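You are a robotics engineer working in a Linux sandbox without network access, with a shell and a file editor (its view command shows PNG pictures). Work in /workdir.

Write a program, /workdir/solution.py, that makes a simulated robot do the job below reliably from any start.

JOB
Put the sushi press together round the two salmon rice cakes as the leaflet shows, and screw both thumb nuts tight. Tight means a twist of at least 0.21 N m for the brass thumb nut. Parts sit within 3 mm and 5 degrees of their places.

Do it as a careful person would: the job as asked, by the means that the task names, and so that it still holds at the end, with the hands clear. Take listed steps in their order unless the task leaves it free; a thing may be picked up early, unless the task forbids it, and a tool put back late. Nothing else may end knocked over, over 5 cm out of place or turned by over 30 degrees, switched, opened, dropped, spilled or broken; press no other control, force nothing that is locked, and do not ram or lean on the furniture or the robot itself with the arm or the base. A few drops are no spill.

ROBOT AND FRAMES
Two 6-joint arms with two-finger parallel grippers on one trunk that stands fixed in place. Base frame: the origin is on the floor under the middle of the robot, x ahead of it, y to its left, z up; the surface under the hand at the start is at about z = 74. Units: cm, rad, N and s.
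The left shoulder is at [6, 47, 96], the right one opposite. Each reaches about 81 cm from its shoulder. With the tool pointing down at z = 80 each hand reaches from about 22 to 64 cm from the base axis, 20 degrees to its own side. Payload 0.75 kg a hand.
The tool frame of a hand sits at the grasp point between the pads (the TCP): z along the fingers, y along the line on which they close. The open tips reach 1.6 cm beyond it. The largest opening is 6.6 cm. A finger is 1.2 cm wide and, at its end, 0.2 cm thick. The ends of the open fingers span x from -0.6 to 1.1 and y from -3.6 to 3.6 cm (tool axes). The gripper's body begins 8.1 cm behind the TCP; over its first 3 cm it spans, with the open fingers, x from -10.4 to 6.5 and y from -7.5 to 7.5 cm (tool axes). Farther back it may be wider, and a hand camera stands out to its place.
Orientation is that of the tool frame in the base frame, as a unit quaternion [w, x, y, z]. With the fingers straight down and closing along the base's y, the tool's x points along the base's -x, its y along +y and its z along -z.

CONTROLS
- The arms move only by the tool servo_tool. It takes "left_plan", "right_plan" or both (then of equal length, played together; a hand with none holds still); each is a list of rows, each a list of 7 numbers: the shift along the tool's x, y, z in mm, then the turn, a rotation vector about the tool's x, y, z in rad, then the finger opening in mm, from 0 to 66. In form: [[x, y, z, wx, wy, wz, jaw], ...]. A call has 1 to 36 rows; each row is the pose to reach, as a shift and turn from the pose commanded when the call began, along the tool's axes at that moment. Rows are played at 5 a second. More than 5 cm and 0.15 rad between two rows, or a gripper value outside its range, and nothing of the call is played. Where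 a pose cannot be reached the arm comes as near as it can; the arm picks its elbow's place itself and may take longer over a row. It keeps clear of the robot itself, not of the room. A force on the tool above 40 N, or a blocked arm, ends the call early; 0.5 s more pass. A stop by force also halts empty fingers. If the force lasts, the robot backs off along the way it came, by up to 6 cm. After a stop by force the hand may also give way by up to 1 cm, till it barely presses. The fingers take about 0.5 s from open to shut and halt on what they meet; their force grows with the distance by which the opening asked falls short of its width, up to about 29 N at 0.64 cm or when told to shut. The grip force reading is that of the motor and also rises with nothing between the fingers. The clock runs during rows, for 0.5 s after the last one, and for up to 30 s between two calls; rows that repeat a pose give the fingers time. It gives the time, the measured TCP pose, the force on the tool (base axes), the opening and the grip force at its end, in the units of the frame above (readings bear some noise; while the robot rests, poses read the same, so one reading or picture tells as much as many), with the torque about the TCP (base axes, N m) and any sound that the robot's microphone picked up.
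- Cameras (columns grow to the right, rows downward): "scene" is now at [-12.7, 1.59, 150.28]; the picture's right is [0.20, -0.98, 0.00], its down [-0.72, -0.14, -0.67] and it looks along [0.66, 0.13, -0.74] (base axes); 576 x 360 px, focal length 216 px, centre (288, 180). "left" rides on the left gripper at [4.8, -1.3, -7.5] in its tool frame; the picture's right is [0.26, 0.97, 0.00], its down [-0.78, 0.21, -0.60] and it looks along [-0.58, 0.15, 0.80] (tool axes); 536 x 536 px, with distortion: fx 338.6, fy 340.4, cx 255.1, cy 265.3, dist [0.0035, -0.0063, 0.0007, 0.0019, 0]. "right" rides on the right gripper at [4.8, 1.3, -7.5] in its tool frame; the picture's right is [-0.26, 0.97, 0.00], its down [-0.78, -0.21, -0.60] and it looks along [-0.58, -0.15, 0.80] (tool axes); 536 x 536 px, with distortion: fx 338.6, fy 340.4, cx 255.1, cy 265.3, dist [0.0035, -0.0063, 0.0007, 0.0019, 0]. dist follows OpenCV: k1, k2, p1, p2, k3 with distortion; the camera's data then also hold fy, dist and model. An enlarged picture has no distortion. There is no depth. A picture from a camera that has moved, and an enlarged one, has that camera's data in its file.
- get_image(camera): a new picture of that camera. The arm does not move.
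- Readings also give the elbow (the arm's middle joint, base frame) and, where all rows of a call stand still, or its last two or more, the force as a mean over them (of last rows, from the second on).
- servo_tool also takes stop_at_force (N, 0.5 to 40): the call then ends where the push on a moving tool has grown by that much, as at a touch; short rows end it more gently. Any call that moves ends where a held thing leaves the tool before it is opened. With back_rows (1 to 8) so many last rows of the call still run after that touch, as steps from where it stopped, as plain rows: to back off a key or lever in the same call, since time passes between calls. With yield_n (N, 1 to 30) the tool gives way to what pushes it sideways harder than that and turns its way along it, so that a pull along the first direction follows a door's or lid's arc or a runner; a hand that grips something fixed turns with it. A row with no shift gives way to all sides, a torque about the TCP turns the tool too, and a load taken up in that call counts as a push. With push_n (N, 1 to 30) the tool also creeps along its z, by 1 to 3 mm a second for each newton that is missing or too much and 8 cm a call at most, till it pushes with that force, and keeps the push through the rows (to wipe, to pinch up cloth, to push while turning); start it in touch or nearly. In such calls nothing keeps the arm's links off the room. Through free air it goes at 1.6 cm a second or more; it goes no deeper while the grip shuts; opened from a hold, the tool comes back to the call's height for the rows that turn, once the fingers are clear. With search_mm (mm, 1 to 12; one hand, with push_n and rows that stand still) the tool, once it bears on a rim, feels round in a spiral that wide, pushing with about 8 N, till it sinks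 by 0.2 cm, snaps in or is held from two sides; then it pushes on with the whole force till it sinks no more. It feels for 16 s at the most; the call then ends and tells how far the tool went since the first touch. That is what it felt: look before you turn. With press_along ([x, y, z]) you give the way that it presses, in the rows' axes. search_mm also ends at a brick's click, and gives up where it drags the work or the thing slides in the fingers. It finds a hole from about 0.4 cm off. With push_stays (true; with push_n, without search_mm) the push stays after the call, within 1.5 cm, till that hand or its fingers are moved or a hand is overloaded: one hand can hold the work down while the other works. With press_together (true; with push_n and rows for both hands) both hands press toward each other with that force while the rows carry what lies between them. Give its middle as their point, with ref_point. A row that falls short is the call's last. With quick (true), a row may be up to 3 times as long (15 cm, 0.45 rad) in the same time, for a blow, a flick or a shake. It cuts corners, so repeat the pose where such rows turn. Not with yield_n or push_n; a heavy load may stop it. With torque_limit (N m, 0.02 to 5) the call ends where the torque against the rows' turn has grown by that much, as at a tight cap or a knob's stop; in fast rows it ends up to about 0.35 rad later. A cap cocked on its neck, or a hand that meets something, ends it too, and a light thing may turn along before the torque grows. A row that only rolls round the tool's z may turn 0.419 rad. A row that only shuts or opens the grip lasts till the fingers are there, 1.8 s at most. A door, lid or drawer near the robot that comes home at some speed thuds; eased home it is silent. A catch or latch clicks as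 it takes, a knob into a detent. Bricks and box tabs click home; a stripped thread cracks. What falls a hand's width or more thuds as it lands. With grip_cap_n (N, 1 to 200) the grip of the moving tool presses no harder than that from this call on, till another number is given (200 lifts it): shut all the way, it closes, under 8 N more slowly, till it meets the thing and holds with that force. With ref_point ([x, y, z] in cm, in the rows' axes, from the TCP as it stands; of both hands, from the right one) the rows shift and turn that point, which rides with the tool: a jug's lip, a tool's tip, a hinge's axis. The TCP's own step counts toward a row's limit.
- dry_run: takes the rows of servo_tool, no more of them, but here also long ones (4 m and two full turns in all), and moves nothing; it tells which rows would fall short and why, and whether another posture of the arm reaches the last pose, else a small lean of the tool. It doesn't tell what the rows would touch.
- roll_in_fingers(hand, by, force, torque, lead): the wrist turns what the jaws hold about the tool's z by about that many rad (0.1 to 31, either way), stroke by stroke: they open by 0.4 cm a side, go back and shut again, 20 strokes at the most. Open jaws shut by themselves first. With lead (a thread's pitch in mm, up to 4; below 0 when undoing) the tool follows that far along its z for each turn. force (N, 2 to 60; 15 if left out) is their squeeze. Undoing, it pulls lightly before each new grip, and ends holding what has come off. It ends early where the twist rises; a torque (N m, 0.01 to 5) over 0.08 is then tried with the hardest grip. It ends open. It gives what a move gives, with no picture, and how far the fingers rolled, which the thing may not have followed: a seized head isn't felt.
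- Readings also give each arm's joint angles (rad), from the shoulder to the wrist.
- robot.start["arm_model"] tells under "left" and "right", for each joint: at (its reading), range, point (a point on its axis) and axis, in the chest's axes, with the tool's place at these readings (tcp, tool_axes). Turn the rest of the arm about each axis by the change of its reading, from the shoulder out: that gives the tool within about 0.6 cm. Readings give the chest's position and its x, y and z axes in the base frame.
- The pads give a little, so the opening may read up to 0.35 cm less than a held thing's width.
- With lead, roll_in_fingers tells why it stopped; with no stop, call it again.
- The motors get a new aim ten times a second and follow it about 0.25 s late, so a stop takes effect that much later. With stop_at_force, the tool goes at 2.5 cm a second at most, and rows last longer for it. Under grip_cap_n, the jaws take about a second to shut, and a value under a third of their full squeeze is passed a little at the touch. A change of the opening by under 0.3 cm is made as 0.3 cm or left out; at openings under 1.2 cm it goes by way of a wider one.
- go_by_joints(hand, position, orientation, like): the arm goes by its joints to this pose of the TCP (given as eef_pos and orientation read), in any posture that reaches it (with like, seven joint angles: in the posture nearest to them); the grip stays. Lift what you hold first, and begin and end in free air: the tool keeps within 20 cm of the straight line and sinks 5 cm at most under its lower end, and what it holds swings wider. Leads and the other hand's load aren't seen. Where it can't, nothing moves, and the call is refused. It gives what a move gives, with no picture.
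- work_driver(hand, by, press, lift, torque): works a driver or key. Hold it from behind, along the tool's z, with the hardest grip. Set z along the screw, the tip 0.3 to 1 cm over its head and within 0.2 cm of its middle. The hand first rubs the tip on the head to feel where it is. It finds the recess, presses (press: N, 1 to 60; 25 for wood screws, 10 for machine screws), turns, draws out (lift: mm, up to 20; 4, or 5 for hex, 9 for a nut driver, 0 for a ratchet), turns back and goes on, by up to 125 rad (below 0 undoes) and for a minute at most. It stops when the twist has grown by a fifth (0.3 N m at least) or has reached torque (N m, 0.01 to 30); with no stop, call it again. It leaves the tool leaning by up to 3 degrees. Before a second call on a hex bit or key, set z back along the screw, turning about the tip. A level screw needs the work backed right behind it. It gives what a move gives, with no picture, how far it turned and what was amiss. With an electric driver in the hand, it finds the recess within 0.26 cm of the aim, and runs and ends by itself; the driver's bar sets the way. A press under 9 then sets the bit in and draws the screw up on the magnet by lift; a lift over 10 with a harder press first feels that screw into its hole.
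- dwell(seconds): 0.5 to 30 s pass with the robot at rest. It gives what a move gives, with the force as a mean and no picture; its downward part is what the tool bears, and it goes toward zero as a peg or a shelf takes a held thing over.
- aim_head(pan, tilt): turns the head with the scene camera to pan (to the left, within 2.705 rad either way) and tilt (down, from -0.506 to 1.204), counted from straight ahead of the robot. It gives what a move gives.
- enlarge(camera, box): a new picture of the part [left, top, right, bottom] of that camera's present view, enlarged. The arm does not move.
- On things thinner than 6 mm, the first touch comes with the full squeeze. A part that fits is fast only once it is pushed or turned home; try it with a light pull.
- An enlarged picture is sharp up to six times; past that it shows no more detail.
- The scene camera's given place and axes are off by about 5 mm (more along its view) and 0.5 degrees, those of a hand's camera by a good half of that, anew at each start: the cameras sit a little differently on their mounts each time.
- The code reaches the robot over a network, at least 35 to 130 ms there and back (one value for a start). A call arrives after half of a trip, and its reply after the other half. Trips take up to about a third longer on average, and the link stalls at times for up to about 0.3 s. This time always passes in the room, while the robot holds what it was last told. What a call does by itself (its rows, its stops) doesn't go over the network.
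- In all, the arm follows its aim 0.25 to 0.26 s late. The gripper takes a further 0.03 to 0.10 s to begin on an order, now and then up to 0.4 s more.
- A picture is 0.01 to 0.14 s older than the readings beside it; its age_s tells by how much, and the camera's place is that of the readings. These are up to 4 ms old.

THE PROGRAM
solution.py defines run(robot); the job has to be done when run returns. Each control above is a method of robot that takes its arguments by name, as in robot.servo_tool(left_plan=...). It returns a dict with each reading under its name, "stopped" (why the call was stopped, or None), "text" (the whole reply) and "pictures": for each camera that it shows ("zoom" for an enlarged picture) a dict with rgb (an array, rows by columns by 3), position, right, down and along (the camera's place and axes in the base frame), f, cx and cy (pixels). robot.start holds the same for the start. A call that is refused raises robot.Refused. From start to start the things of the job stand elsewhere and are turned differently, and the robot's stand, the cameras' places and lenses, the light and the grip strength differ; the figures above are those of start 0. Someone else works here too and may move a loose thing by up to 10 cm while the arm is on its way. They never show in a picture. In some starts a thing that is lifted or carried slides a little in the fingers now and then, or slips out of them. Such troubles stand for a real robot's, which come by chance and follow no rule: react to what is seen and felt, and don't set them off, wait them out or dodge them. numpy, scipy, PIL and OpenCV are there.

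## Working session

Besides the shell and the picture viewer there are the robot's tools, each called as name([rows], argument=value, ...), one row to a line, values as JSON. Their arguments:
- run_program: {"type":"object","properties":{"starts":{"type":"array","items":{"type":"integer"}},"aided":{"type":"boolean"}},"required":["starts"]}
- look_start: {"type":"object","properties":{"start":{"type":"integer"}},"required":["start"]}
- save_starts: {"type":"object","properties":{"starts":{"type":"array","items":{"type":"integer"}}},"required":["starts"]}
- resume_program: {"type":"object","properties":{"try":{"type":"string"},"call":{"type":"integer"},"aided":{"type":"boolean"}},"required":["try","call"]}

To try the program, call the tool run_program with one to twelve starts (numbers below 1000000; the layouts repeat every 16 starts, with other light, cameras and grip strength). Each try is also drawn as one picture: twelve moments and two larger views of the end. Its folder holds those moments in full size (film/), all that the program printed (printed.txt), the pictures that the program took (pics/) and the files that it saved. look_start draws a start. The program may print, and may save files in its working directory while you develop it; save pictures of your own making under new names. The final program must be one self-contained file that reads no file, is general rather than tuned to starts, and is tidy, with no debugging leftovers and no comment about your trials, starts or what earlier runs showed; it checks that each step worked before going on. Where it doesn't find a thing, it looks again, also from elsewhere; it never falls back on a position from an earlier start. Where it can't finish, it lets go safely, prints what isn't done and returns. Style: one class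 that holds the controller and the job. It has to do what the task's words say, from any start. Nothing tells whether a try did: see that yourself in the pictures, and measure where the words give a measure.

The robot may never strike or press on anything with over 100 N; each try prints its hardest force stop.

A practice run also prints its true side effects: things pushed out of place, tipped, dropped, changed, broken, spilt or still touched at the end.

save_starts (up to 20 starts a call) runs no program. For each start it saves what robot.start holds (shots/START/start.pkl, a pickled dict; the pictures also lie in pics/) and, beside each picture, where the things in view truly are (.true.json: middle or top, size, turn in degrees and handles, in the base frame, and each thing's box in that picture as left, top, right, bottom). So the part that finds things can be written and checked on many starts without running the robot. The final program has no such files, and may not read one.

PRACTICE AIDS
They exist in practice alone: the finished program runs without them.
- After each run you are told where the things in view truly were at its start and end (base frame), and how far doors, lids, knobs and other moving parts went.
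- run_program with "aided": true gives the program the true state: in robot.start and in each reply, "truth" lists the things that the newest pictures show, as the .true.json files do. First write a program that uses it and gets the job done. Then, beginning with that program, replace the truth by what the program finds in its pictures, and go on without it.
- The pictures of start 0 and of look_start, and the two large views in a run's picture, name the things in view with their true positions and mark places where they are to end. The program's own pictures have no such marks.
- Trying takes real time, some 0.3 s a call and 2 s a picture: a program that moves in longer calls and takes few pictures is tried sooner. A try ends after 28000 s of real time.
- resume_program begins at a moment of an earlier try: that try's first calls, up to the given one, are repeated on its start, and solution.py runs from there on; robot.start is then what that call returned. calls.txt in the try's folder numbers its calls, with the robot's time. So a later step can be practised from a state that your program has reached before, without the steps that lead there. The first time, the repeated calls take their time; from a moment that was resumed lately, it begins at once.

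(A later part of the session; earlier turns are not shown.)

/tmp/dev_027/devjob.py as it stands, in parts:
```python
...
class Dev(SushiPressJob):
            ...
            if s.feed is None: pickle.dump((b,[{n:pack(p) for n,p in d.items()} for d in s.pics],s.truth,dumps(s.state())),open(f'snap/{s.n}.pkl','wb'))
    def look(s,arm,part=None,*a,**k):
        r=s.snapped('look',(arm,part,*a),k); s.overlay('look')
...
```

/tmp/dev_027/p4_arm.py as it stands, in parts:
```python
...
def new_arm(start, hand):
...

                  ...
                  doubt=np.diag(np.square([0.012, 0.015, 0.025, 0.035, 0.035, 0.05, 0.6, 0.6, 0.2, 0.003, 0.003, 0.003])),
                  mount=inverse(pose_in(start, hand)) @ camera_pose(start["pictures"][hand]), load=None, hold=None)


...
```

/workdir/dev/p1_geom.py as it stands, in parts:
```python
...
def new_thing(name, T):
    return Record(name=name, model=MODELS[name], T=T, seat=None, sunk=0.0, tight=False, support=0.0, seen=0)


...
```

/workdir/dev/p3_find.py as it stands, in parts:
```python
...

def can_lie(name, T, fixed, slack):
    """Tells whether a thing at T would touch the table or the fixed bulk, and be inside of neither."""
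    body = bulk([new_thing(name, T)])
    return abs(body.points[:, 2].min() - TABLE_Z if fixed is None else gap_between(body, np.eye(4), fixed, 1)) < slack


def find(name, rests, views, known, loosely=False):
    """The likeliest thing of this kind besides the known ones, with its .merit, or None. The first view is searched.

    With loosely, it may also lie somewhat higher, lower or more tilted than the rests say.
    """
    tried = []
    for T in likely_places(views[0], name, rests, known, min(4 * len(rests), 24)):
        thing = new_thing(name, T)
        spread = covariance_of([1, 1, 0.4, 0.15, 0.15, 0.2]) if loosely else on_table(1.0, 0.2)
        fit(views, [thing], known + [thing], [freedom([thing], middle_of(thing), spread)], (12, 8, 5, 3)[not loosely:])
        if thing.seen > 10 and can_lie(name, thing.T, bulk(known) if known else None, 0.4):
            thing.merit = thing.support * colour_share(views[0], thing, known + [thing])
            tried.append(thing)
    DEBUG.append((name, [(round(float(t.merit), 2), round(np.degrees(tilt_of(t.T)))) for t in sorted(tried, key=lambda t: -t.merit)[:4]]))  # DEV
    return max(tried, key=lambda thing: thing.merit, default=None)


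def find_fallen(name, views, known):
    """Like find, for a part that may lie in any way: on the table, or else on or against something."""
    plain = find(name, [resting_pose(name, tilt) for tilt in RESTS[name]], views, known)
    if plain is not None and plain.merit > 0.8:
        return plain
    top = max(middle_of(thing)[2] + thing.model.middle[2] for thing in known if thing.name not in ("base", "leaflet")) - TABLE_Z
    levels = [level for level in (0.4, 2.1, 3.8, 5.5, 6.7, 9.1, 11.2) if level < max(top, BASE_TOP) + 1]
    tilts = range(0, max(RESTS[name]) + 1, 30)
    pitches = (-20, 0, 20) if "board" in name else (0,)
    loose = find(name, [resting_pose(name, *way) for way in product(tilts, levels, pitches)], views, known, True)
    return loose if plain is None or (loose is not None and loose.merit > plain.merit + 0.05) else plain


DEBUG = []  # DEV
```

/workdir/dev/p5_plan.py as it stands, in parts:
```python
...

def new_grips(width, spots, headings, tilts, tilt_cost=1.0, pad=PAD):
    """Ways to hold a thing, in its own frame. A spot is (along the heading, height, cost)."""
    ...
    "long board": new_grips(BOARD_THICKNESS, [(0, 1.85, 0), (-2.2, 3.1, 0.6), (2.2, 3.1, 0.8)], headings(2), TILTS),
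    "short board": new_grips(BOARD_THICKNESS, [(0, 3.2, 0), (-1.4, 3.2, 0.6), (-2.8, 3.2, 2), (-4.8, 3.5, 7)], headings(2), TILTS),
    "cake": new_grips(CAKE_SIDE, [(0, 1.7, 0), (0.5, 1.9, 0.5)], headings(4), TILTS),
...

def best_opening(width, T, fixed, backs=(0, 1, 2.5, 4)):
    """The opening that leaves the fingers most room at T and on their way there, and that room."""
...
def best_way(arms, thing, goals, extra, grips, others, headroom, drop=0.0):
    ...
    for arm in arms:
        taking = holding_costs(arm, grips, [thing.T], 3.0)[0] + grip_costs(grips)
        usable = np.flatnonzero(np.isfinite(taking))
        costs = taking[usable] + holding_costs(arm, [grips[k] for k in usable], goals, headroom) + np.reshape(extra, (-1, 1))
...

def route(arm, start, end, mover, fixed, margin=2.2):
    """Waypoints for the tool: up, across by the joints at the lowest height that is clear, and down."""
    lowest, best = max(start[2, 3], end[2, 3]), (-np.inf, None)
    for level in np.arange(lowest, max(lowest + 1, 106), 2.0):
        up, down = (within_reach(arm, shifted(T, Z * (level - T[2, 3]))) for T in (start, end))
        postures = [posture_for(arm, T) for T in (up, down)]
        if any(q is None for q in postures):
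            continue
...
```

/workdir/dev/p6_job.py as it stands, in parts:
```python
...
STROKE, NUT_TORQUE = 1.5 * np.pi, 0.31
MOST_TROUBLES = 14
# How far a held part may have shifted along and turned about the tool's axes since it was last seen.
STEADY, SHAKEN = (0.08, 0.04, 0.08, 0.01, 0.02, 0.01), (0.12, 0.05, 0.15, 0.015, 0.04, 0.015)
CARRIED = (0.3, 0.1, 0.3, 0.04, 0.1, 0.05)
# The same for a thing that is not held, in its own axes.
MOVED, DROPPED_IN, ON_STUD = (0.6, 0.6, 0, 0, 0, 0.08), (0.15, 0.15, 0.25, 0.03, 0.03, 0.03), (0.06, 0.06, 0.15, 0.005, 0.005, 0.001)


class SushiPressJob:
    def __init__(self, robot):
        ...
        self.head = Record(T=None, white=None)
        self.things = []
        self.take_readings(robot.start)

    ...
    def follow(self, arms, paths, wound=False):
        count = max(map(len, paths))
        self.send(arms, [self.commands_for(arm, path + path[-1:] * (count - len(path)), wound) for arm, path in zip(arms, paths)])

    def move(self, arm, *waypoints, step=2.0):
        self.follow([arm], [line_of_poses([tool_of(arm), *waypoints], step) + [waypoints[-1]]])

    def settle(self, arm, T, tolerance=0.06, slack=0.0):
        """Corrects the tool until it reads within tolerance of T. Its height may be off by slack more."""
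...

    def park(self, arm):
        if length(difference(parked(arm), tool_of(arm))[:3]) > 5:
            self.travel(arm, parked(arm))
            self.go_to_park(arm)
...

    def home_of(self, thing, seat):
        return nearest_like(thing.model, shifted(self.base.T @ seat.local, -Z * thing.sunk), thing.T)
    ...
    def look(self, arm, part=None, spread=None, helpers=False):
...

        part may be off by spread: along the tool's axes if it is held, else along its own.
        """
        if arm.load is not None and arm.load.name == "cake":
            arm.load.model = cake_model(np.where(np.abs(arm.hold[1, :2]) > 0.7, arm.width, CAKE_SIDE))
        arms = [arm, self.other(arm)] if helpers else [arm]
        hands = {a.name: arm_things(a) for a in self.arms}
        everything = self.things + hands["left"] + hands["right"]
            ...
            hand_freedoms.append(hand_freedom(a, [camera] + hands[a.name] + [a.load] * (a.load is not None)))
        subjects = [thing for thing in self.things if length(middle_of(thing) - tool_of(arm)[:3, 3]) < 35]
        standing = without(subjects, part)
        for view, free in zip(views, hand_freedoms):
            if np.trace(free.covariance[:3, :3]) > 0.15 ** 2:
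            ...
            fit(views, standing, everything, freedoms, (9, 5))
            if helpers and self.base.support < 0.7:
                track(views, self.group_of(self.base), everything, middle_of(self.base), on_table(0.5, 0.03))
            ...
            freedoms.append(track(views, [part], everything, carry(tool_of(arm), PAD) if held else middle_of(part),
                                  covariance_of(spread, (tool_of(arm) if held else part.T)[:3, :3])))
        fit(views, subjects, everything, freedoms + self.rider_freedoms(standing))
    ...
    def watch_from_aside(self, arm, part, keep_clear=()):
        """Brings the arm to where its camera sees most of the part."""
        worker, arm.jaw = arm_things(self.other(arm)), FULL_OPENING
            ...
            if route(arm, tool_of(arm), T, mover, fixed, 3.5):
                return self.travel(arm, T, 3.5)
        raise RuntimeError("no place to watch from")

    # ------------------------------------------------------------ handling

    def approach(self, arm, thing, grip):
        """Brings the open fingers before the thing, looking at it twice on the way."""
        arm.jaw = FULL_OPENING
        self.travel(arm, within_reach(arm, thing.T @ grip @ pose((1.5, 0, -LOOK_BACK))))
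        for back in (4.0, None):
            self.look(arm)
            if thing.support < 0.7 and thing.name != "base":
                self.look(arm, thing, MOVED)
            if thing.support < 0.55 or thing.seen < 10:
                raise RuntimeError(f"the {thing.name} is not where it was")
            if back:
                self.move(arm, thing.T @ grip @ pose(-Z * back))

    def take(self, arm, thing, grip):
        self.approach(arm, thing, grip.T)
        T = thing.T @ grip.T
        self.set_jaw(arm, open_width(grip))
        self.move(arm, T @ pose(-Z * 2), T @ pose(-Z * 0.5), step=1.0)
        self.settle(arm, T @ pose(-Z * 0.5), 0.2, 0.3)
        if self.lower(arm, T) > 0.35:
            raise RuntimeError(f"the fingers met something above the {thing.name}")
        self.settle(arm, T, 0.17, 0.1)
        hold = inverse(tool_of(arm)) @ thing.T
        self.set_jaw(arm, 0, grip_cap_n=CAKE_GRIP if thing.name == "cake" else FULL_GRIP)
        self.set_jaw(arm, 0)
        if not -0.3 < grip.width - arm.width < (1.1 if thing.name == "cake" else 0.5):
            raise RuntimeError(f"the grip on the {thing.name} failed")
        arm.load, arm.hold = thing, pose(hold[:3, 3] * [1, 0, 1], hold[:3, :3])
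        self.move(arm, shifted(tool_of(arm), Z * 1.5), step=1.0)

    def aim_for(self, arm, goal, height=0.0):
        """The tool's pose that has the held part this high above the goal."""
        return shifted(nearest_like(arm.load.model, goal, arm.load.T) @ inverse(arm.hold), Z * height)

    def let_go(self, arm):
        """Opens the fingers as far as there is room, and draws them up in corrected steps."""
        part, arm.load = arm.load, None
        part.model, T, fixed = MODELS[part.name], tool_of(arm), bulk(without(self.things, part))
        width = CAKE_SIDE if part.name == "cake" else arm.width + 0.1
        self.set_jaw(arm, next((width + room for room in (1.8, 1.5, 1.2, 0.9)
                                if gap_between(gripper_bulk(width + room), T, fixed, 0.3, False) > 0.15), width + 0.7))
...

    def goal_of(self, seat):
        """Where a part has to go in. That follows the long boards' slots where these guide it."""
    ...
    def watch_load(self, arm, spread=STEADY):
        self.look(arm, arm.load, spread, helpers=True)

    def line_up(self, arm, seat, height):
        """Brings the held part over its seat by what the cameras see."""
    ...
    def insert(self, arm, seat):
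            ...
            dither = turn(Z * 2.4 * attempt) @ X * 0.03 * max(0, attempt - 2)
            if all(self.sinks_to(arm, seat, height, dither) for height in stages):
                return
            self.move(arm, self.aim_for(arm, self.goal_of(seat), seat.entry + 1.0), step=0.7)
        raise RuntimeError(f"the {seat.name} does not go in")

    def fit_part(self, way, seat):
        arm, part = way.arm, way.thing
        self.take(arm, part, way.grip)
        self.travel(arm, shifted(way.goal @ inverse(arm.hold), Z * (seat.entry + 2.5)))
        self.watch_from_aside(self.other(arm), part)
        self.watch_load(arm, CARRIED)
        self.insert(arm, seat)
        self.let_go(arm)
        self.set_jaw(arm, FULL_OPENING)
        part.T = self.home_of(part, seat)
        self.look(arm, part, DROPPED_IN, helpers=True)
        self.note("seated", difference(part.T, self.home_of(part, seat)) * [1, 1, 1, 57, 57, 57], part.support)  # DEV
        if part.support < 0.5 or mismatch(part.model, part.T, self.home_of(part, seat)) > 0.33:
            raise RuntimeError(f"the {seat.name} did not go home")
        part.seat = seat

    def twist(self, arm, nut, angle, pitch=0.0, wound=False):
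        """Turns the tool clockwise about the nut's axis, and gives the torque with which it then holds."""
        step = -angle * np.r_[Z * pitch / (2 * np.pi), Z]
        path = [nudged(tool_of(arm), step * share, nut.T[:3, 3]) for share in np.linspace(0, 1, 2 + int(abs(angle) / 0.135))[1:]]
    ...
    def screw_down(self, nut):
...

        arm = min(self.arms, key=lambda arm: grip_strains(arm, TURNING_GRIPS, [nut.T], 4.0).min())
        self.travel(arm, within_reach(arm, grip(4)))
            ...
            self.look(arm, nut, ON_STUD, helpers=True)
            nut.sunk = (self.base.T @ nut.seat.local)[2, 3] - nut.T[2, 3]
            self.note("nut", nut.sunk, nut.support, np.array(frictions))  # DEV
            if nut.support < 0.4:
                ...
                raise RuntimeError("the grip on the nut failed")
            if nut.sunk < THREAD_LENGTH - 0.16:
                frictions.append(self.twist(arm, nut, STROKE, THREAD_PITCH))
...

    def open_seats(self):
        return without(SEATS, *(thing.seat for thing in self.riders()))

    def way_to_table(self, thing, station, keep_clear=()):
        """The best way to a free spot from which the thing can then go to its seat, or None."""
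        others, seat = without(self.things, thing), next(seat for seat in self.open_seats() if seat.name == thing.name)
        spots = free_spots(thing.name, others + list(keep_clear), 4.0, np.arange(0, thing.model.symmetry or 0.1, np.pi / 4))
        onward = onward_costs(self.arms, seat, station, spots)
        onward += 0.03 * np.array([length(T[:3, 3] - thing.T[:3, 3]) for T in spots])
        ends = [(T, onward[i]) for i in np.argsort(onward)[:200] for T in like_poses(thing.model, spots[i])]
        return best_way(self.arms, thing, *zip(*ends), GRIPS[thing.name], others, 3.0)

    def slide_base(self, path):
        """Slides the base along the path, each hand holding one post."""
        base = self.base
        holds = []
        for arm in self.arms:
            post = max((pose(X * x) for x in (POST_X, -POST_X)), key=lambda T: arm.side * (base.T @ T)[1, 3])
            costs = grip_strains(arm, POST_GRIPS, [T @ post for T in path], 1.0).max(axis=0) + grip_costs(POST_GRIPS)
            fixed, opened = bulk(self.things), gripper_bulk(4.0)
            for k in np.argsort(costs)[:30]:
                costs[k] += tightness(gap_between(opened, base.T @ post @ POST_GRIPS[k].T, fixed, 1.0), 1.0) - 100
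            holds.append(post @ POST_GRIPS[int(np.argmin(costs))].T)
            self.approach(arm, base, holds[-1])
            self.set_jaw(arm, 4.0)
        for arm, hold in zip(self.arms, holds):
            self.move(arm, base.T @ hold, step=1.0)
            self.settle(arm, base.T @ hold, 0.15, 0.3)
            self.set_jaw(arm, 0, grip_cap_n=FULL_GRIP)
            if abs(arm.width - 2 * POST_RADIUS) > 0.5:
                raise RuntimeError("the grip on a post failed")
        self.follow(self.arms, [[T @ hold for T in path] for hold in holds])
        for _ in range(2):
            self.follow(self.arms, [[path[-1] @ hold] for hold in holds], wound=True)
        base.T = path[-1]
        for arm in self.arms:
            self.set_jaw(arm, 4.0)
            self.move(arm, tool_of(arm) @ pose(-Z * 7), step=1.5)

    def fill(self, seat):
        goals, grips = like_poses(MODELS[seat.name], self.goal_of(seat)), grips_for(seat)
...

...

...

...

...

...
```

```bash
cd /workdir/dev; python3 - <<'EOF'
from ed import *
sub('p1_geom.py','seat=None, sunk=0.0, tight=False, support=0.0, seen=0)','seat=None, tight=False, support=0.0, seen=0, merit=0.0)')
f='p3_find.py'
between(f,'def can_lie','DEBUG = []','''def can_lie(name, T, fixed, slack):
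    """Tells whether a thing at T would touch the table or the fixed bulk, and be inside of neither."""
    body = bulk([new_thing(name, T)])
    gap = body.points[:, 2].min() - TABLE_Z if fixed is None else gap_between(body, np.eye(4), fixed, 2)
    return -slack < gap < slack + PLATTER_TOP * (name == "cake")


def best_match(name, places, views, known, covariance):
    """Fits a thing to the views from each of the places. Gives the best one, whose .merit runs from 0 to 1."""
    tried, fixed = [new_thing(name, np.eye(4))], bulk(known) if known else None
    for T in places:
        thing = new_thing(name, T)
        fit(views, [thing], known + [thing], [freedom([thing], middle_of(thing), covariance)], (11, 8, 5, 3))
        if thing.seen > 10 and can_lie(name, thing.T, fixed, 0.4):
            thing.merit = thing.support * colour_share(views[0], thing, known + [thing])
            tried.append(thing)
    DEBUG.append((name, [(round(float(t.merit), 2), round(np.degrees(tilt_of(t.T)))) for t in sorted(tried[1:], key=lambda t: -t.merit)[:4]]))  # DEV
    return max(tried, key=lambda thing: thing.merit)


def find(name, rests, views, known):
    """The likeliest thing of this kind besides the known ones. The first view is searched, and all are used for fitting."""
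    return best_match(name, likely_places(views[0], name, rests, known, 4 * len(rests)), views, known, on_table(1.0, 0.2))


def find_anyhow(name, views, known, homes):
    """Like find, for a part that may be at one of its homes, or lie in any way on the table or on other things."""
    rests = [resting_pose(name, tilt) for tilt in RESTS.get(name, [0])] + [resting_pose(name, 0, PLATTER_TOP)] * (name == "cake")
    anyhow = covariance_of([0.7, 0.7, 0.4, 0.15, 0.15, 0.2])
    best = max(find(name, rests, views, known), best_match(name, homes, views, known, anyhow / 4), key=lambda thing: thing.merit)
    if best.merit > 0.75 or name not in RESTS:
        return best
    rests = [resting_pose(name, *way) for way in product(range(0, max(RESTS[name]) + 1, 30), (0.4, 2.2, 4.0, 5.5, 6.7, 9.1, 11.2),
                                                         (-20, 0, 20) if name.endswith("board") else [0])]
    askew = best_match(name, likely_places(views[0], name, rests, known, 30), views, known, anyhow)
    return askew if askew.merit > best.merit + 0.05 else best


''')
f='p4_arm.py'
sub(f,'load=None, hold=None)','load=None, hold=None,\n                  tried=[])')
f='p5_plan.py'
sub(f,'(-4.8, 3.5, 7)','(-4.8, 3.5, 20)')
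sub(f,'''        taking = holding_costs(arm, grips, [thing.T], 3.0)[0] + grip_costs(grips)
''','''        taking = holding_costs(arm, grips, [thing.T], 3.0)[0] + grip_costs(grips) + repeat_costs(arm, thing, grips)
''')
sub(f,'''def best_opening''','''def repeat_costs(arm, thing, grips):
    """A cost for each grip that is much like one that the arm has already tried at this place."""
    tools = thing.T @ np.array([grip.T for grip in grips])
    return sum(2.0 * (np.linalg.norm((tools - T) * [5, 5, 5, 1], axis=(1, 2)) < 2.5) for T in arm.tried)


def best_opening''')
between(f,'def route(','        postures =','''def route(arm, start, end, mover, fixed, margin=2.2):
    """Waypoints for the tool: up, across by the joints, and down. It crosses level and low if it can, else on a slope."""
    lower, higher = sorted([start[2, 3], end[2, 3]])
    best = (-np.inf, None)
    for level in [*np.arange(higher, max(higher + 1, 106), 2.0), *np.arange(higher - 3, lower - 3, -3.0)]:
        up, down = (within_reach(arm, shifted(T, Z * max(0, level - T[2, 3]))) for T in (start, end))
''')

f='p6_job.py'
sub(f,'''MOST_TROUBLES = 14
''','''LOOKOUTS = [(36, 3), (56, 3), (36, 32), (56, 32), (36, -26), (56, -26)]
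MOST_STEPS, MOST_TROUBLES = 80, 16
''')
sub(f,'''# The same for a thing that is not held, in its own axes.
MOVED, DROPPED_IN, ON_STUD = (0.6, 0.6, 0, 0, 0, 0.08), (0.15, 0.15, 0.25, 0.03, 0.03, 0.03), (0.06, 0.06, 0.15, 0.005, 0.005, 0.001)
''','''# The same for a thing that is not held, in the room's axes.
MOVED, JOLTED = (0.6, 0.6, 0, 0, 0, 0.08), (0.2, 0.2, 0.08, 0.015, 0.015, 0.03)
DROPPED_IN, ON_STUD = (0.15, 0.15, 0.25, 0.03, 0.03, 0.03), (0.06, 0.06, 0.15, 0.005, 0.005, 0.001)
''')
sub(f,'''        self.things = []
''','''        self.things, self.overview, self.finished = [], [], False
''')
sub(f,'''for arm, path in zip(arms, paths)])

''','''for arm, path in zip(arms, paths)])
        for arm in arms:
            if arm.load is not None and arm.width < 0.5:
                raise RuntimeError(f"the {arm.load.name} has slipped out")

''')
sub(f,'''    def park(self, arm):
        if length(difference(parked(arm), tool_of(arm))[:3]) > 5:
''','''    def park(self, arm):
        if not is_parked(arm):
''')
sub('p5_plan.py','''def new_grips''','''def is_parked(arm):
    return length(difference(parked(arm), tool_of(arm))[:3]) < 5


def new_grips''')
between(f,'    def home_of','    def look(','''    def open_seats(self):
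        return without(SEATS, *(thing.seat for thing in self.riders()))

    def is_missing(self, name):
        return sum(thing.name == name for thing in self.things) < WANTED[name]

    def is_on_base(self, thing):
        return plate_gaps(self.base.T[None], thing)[0] < 0

    def home_of(self, thing, seat):
        """The pose at which a part is home. For a nut that is anywhere along the thread."""
        home = self.base.T @ seat.local
        sunk = np.clip(home[2, 3] - thing.T[2, 3], 0, THREAD_LENGTH) * (seat.name == "nut")
        return nearest_like(thing.model, shifted(home, -Z * sunk), thing.T)

    def off_home(self, thing, seat):
        return mismatch(thing.model, thing.T, self.home_of(thing, seat))

    def forget(self, thing):
        self.things = without(self.things, thing)

    def take_overview(self):
        self.overview = [self.picture(self.head, self.head, self.things, np.array(list(product(area[:2], area[2:], (TABLE_Z, 82)))))
                         for area in SURVEY_AREAS]

    def find_standing(self, names):
        for name in names:
            while self.is_missing(name):
                thing = find(name, [resting_pose(name, 0, PLATTER_TOP * (name == "cake"))], self.overview, self.things)
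                if thing.merit < 0.5:
                    break
                self.things.append(thing)

    def first_scan(self):
        """Finds the things as they stand at the start, and with them where the head camera truly is."""
        self.take_overview()
        self.find_standing(WANTED)
        if self.things:
            head = freedom([self.head], self.head.T[:3, 3], covariance_of([0.6] * 3 + [0.009] * 3))
            fit(self.overview, self.things, self.things, [head] + self.table_freedoms(self.things, 1.0, 0.1), (5, 3, 3))

    def scan(self):
        """Follows the things with the head camera, and forgets those that are no longer where they were."""
        self.take_overview()
        views, base = self.overview, self.base
        fit(views, self.things, self.things, self.table_freedoms(self.things, 0.5, 0.05))
        if base.support < 0.65:
            group = self.group_of(base)
            found = find("base", [resting_pose("base")], views, without(self.things, *group))
            if found.merit < 0.25:
                raise RuntimeError("the base is not to be seen")
            place(group, [nearest_like(base.model, found.T, base.T) @ inverse(base.T) @ thing.T for thing in group])
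            fit(views, self.things, self.things, self.table_freedoms(self.things, 0.5, 0.05))
        for thing in without(self.things, base):
            if thing.seen > 20 and thing.support < 0.8:
                if thing.seat is not None:
                    track(views, [thing], self.things, middle_of(thing), covariance_of(JOLTED))
                if thing.support < 0.65 or (thing.seat is not None and self.off_home(thing, thing.seat) > 0.45):
                    self.forget(thing)
        self.find_standing(["leaflet", "platter"])

    def search(self, name, thoroughly):
        """Seeks a thing with a hand's camera: where the head guesses it to be and, with thoroughly, all over the table."""
        seats = [seat for seat in self.open_seats() if seat.name == name and not self.is_missing("base")]
        homes = [self.base.T @ seat.local for seat in seats]
        guess = find_anyhow(name, self.overview, self.things, homes)
        for target in [guess] * int(guess.merit > 0.3) + [new_thing(name, flat_pose(x, y, 0)) for x, y in LOOKOUTS] * thoroughly:
            arms = sorted(self.arms, key=lambda arm: -arm.side * target.T[1, 3])
            arm = next((arm for arm in arms if self.watch_from_aside(arm, target)), None)
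            if arm is None:
                continue
            self.look(arm)
            view = self.picture(arm, Record(T=tool_of(arm) @ arm.mount), self.things)
            self.park(arm)
            thing = find_anyhow(name, [view] + self.overview, self.things, homes)
            self.note("search", name, thing.merit, thing.T[:3, 3], np.degrees(tilt_of(thing.T)), DEBUG); DEBUG.clear()  # DEV
            if thing.merit > 0.5:
                thing.seat = next((seat for seat in seats if self.off_home(thing, seat) < 0.4), None)
                self.things.append(thing)
                return True
        return False

''')
sub(f,'''        part may be off by spread: along the tool's axes if it is held, else along its own.
''','''        part may be off by spread: along the tool's axes if it is held, else along the room's.
''')
sub(f,'''        arms = [arm, self.other(arm)] if helpers else [arm]
''','''        arms = [arm, self.other(arm)] if helpers and not is_parked(self.other(arm)) else [arm]
''')
sub(f,'''        subjects = [thing for thing in self.things if length(middle_of(thing) - tool_of(arm)[:3, 3]) < 35]
        standing = without(subjects, part)
''','''        subjects = [thing for thing in self.things if length(middle_of(thing) - tool_of(arm)[:3, 3]) < 35 or thing.name == "base"]
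        standing = without(subjects, part)
        if not standing:
            return
''')
sub(f,'''            if helpers and self.base.support < 0.7:''','''            if helpers and self.base.seen > 100 and self.base.support < 0.7:''')
sub(f,'''covariance_of(spread, (tool_of(arm) if held else part.T)[:3, :3])))''','''covariance_of(spread, tool_of(arm)[:3, :3] if held else np.eye(3))))''')
sub(f,'''        """Brings the arm to where its camera sees most of the part."""''','''        """Brings the arm to where its camera sees most of the part. Tells whether there is such a place."""''')
sub(f,'''                return self.travel(arm, T, 3.5)
        raise RuntimeError("no place to watch from")
''','''                self.travel(arm, T, 3.5)
                return True
        return False
''')
between(f,'    def approach','    def aim_for','''    def approach(self, arm, thing, grip):
        """Brings the open fingers before the thing, looking at it twice on the way."""
        arm.jaw, start = FULL_OPENING, thing.T
        self.travel(arm, within_reach(arm, thing.T @ grip @ pose((1.5, 0, -LOOK_BACK))))
        for back in (4.0, None):
            self.look(arm)
            if thing.support < 0.7 and thing.name != "base":
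                self.look(arm, thing, MOVED)
            if thing.support < 0.55 or thing.seen < 10 or mismatch(thing.model, thing.T, start) > 1.5:
                if thing.name != "base":
                    self.forget(thing)
                raise RuntimeError(f"the {thing.name} is not where it was")
            if back:
                self.move(arm, thing.T @ grip @ pose(-Z * back))

    def take(self, way):
        arm, thing, grip = way.arm, way.thing, way.grip
        arm.tried.append(thing.T @ grip.T)
        self.approach(arm, thing, grip.T)
        T = thing.T @ grip.T
        self.set_jaw(arm, way.opening)
        if way.opening < grip.width + 1:
            self.move(arm, T @ pose(-Z * 3), step=1.0)
            self.settle(arm, T @ pose(-Z * 3), 0.1, 0.15)
        self.move(arm, T @ pose(-Z * 2), T @ pose(-Z * 0.5), step=1.0)
        self.settle(arm, T @ pose(-Z * 0.5), 0.2, 0.3)
        if self.lower(arm, T) > 0.35:
            raise RuntimeError(f"the fingers met something above the {thing.name}")
        self.settle(arm, T, 0.17, 0.1)
        hold = inverse(tool_of(arm)) @ thing.T
        hold[1, 3] -= carry(hold, carry(grip.T, PAD))[1]
        self.set_jaw(arm, 0, grip_cap_n=CAKE_GRIP if thing.name == "cake" else FULL_GRIP)
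        self.set_jaw(arm, 0)
        if not -0.3 < grip.width - arm.width < (1.1 if thing.name == "cake" else 0.5):
            raise RuntimeError(f"the grip on the {thing.name} failed")
        arm.load, arm.hold, thing.seat, thing.T = thing, hold, None, tool_of(arm) @ hold
        self.look(arm, thing, SHAKEN, helpers=True)
        if thing.seen > 25 and thing.support < 0.5:
            arm.load = None
            self.forget(thing)
            raise RuntimeError(f"the {thing.name} is not in the fingers as planned")
        self.move(arm, shifted(tool_of(arm), Z * 1.5), step=1.0)

''')
between(f,'    def let_go','    def goal_of','''    def let_go(self, arm, way_out):
        """Opens the fingers as far as there is room, and draws them away in corrected steps."""
        part, arm.load, T = arm.load, None, tool_of(arm)
        part.model = MODELS[part.name]
        self.set_jaw(arm, best_opening(CAKE_SIDE if part.name == "cake" else arm.width + 0.1, T, bulk(self.things), [0])[0])
        for distance in (0.4, 1.0, 2.0, 4.0):
            self.move(arm, within_reach(arm, shifted(T, way_out * distance)), step=1.0)

    def spot_for(self, arm):
        """The nearest free spot on the table where the arm can leave what it holds, upright if possible."""
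        part, others, grip = arm.load, without(self.things, arm.load), Record(T=inverse(arm.hold))
        fixed, opened = bulk(others), gripper_bulk(arm.width + 1.0)
        for tilt in sorted(release_tilts(part.name)):
            spots = np.array([T for spot in free_spots(part.name, tilt, others, headings(8))
                              for T in (like_poses(part.model, spot) if tilt else [spot])]).reshape(-1, 4, 4)
            costs = holding_costs(arm, [grip], spots, 3.0)[:, 0] + 0.1 * np.linalg.norm(spots[:, :3, 3] - part.T[:3, 3], axis=1)
            for i in np.argsort(costs)[:40]:
                if np.isfinite(costs[i]) and gap_between(opened, spots[i] @ grip.T, fixed, 1, False) > 0.8:
                    return spots[i]
        raise RuntimeError(f"no room to put the {part.name} down")

    def set_down(self, arm, spot):
        thing = arm.load
        self.travel(arm, shifted(spot @ inverse(arm.hold), Z * 2.5))
        self.watch_load(arm, CARRIED)
        self.lower(arm, self.aim_for(arm, spot, -0.6))
        self.let_go(arm, -tool_of(arm)[:3, 2])
        spot = nearest_like(thing.model, spot, thing.T)
        thing.T = nudged(spot, difference(thing.T, spot) * [1, 1, 0, 0, 0, 1])

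    def put_down(self, way):
        """Moves a thing to a free spot on the table."""
        if way is None:
            raise RuntimeError("no way to move a part on")
        self.take(way)
        self.set_down(way.arm, way.goal)

''')
sub(f,'''        self.look(arm, arm.load, spread, helpers=True)

''','''        """Measures how the held part sits in the fingers, searching farther where it seems to have slid."""
        self.look(arm, arm.load, spread, helpers=True)
        if arm.load.support < 0.65:
            self.look(arm, arm.load, SLID, helpers=True)

''')
sub(f,'''CARRIED = (0.3, 0.1, 0.3, 0.04, 0.1, 0.05)''','''CARRIED, SLID = (0.3, 0.1, 0.3, 0.04, 0.1, 0.05), (0.4, 0.05, 0.4, 0.02, 0.15, 0.02)''')
sub(f,'''            if all(self.sinks_to(arm, seat, height, dither) for height in stages):
                return
''','''            if all(self.sinks_to(arm, seat, height, dither) for height in stages):
                return self.line_up(arm, seat, seat.drop) if seat.name == "cake" else None
''')
between(f,'    def fit_part','    def twist','''    def fit_part(self, way, seat):
        arm, part = way.arm, way.thing
        self.take(way)
        self.travel(arm, shifted(way.goal @ inverse(arm.hold), Z * (seat.entry + 2.5)))
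        self.watch_from_aside(self.other(arm), part)
        self.watch_load(arm, CARRIED)
        self.insert(arm, seat)
        self.let_go(arm, Z)
        self.set_jaw(arm, FULL_OPENING)
        part.T = self.home_of(part, seat)
        self.look(arm, part, DROPPED_IN, helpers=True)
        self.note("seated", difference(part.T, self.home_of(part, seat)) * [1, 1, 1, 57, 57, 57], part.support)  # DEV
        if part.support < 0.5 or self.off_home(part, seat) > 0.33:
            if part.support < 0.7:
                self.forget(part)
            raise RuntimeError(f"the {seat.name} did not go home")
        part.seat = seat

''')
sub(f,'grip_strains(arm, TURNING','holding_costs(arm, TURNING')
sub(f,'grip_strains(arm, POST','holding_costs(arm, POST')
sub(f,'''            nut.sunk = (self.base.T @ nut.seat.local)[2, 3] - nut.T[2, 3]
            self.note("nut", nut.sunk,''','''            sunk = (self.base.T @ nut.seat.local)[2, 3] - nut.T[2, 3]
            self.note("nut", sunk,''')
sub(f,'if nut.sunk <','if sunk <')
between(f,'    def open_seats(self):\n        return without(SEATS, *(thing.seat for thing in self.riders()))\n\n    def way_to_table','    def slide_base','''    def way_to_table(self, part, station, keep_clear=()):
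        return way_to_table(self.arms, part, station, without(self.things, part), keep_clear)

''')
sub(f,'''        parts = [part for part in parts if plate_gaps(self.base.T[None], part)[0] < 0] or parts
''','''        parts = list(filter(self.is_on_base, parts)) or parts
''')
between(f,'        if way is not None and (relay is None','def run(robot)','''        if way is not None and (relay is None or way.cost < relay.cost + 3):
            return self.fit_part(way, seat)
        self.put_down(relay)

    def prepare(self):
        for arm in self.arms:
            self.go_to_park(arm)
        self.call("aim_head", pan=0.08, tilt=0.86)
        self.head.T = camera_pose(self.call("get_image", camera="scene")["pictures"]["scene"])
        for arm in self.arms:
            self.calibrate_mount(arm)

    def take_stock(self):
        """Looks over the table with the hands out of the way, and seeks whatever is missing."""
        for arm in self.arms:
            self.park(arm)
        if self.is_missing("base"):
            self.first_scan()
        else:
            self.scan()
        for name in ["base", *RESTS]:
            while self.is_missing(name):
                needed = name == "base" or not any(thing.name == self.open_seats()[0].name for thing in self.loose())
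                needed &= name in ("base", self.open_seats()[0].name)
                if not self.search(name, needed):
                    if needed:
                        raise RuntimeError(f"a {name} is not to be found")
                    break

    def slack_nuts(self):
        return [thing for thing in self.riders() if thing.name == "nut" and not thing.tight]

    def in_the_way(self, seat):
        """The parts on the base that belong to later steps and keep the seat from being filled, the latest first."""
        later = list(RESTS)[list(RESTS).index(seat.name) + 1:]
        return [thing for name in reversed(later) for thing in self.things
                if thing.name == name and self.is_on_base(thing) and (name != "cake" or thing.seat is None)]

    def next_step(self):
        self.take_stock()
        seats = self.open_seats()
        if self.slack_nuts():
            return self.screw_down(self.slack_nuts()[0])
        if not seats:
            self.finished = True
            return
        for part in self.in_the_way(seats[0])[:1]:
            if part.tight:
                raise RuntimeError(f"a {seats[0].name} is out of place under the nuts")
            return self.put_down(self.way_to_table(part, self.base.T))
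        slide = best_slide(self.arms, self.base, seats, self.loose())
        if slide is None:
            self.fill(seats[0])
        elif slide.blockers:
            swept = [new_thing("base", T) for T in slide.path[::3] + slide.path[-1:]]
            self.put_down(self.way_to_table(slide.blockers[0], slide.path[-1], swept))
        else:
            self.slide_base(slide.path)

    # ------------------------------------------------------------ troubles

    def attempt(self, action, *arguments):
        """Does an action, and tells whether it went through."""
        try:
            action(*arguments)
            return True
        except (RuntimeError, ValueError, self.robot.Refused) as trouble:
            print(f"Trouble: {trouble}.")
            self.trouble(trouble)  # DEV
            return False

    def free_hand(self, arm):
        """Sets down what the hand still holds, and takes the hand up and away."""
        self.set_jaw(arm, arm.jaw)
        if arm.load is not None and arm.width < 0.5:
            self.forget(arm.load)
            arm.load = None
        if arm.load is not None:
            self.move(arm, within_reach(arm, shifted(tool_of(arm), Z * 5)), step=1.0)
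            self.set_down(arm, self.spot_for(arm))
        elif not is_parked(arm):
            self.set_jaw(arm, max(arm.jaw, arm.width + 0.6))
            self.move(arm, within_reach(arm, tool_of(arm) @ pose(-Z * 4)), step=1.0)
        self.park(arm)

    def abandon(self, arm):
        """The last resort: lowers what the hand holds onto whatever is below it, and leaves straight up."""
        if arm.load is not None:
            self.attempt(self.lower, arm, shifted(tool_of(arm), -Z * 25))
            self.forget(arm.load)
            arm.load = None
        self.set_jaw(arm, arm.width + 1.0)
        self.send([arm], [line_of_poses([arm.command, shifted(arm.command, Z * max(0, 98 - arm.command[2, 3]))], 2.0)])
        self.go_to_park(arm)

    def clear_hands(self):
        for arm in sorted(self.arms, key=lambda arm: arm.load is not None):
            if not any(self.attempt(self.free_hand, arm) for _ in range(3)):
                self.attempt(self.abandon, arm)

    def work(self):
        troubles = 0
        for _ in range(MOST_STEPS):
            if not self.attempt(self.next_step):
                troubles += 1
                self.clear_hands()
            if self.finished:
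                return print("The press is together, and both nuts are tight.")
            if troubles == MOST_TROUBLES:
                break
        self.clear_hands()
        undone = [f"fitting a {seat.name}" for seat in self.open_seats()] + ["tightening a nut"] * len(self.slack_nuts())
        print("Not done:", ", ".join(undone or ["the last check"]))

    def run(self):
        self.prepare()
        self.work()


''')
EOF
grep -n "survey\|open_width\|\.sunk" p*.py devjob.py
```

```text
(no output)
```

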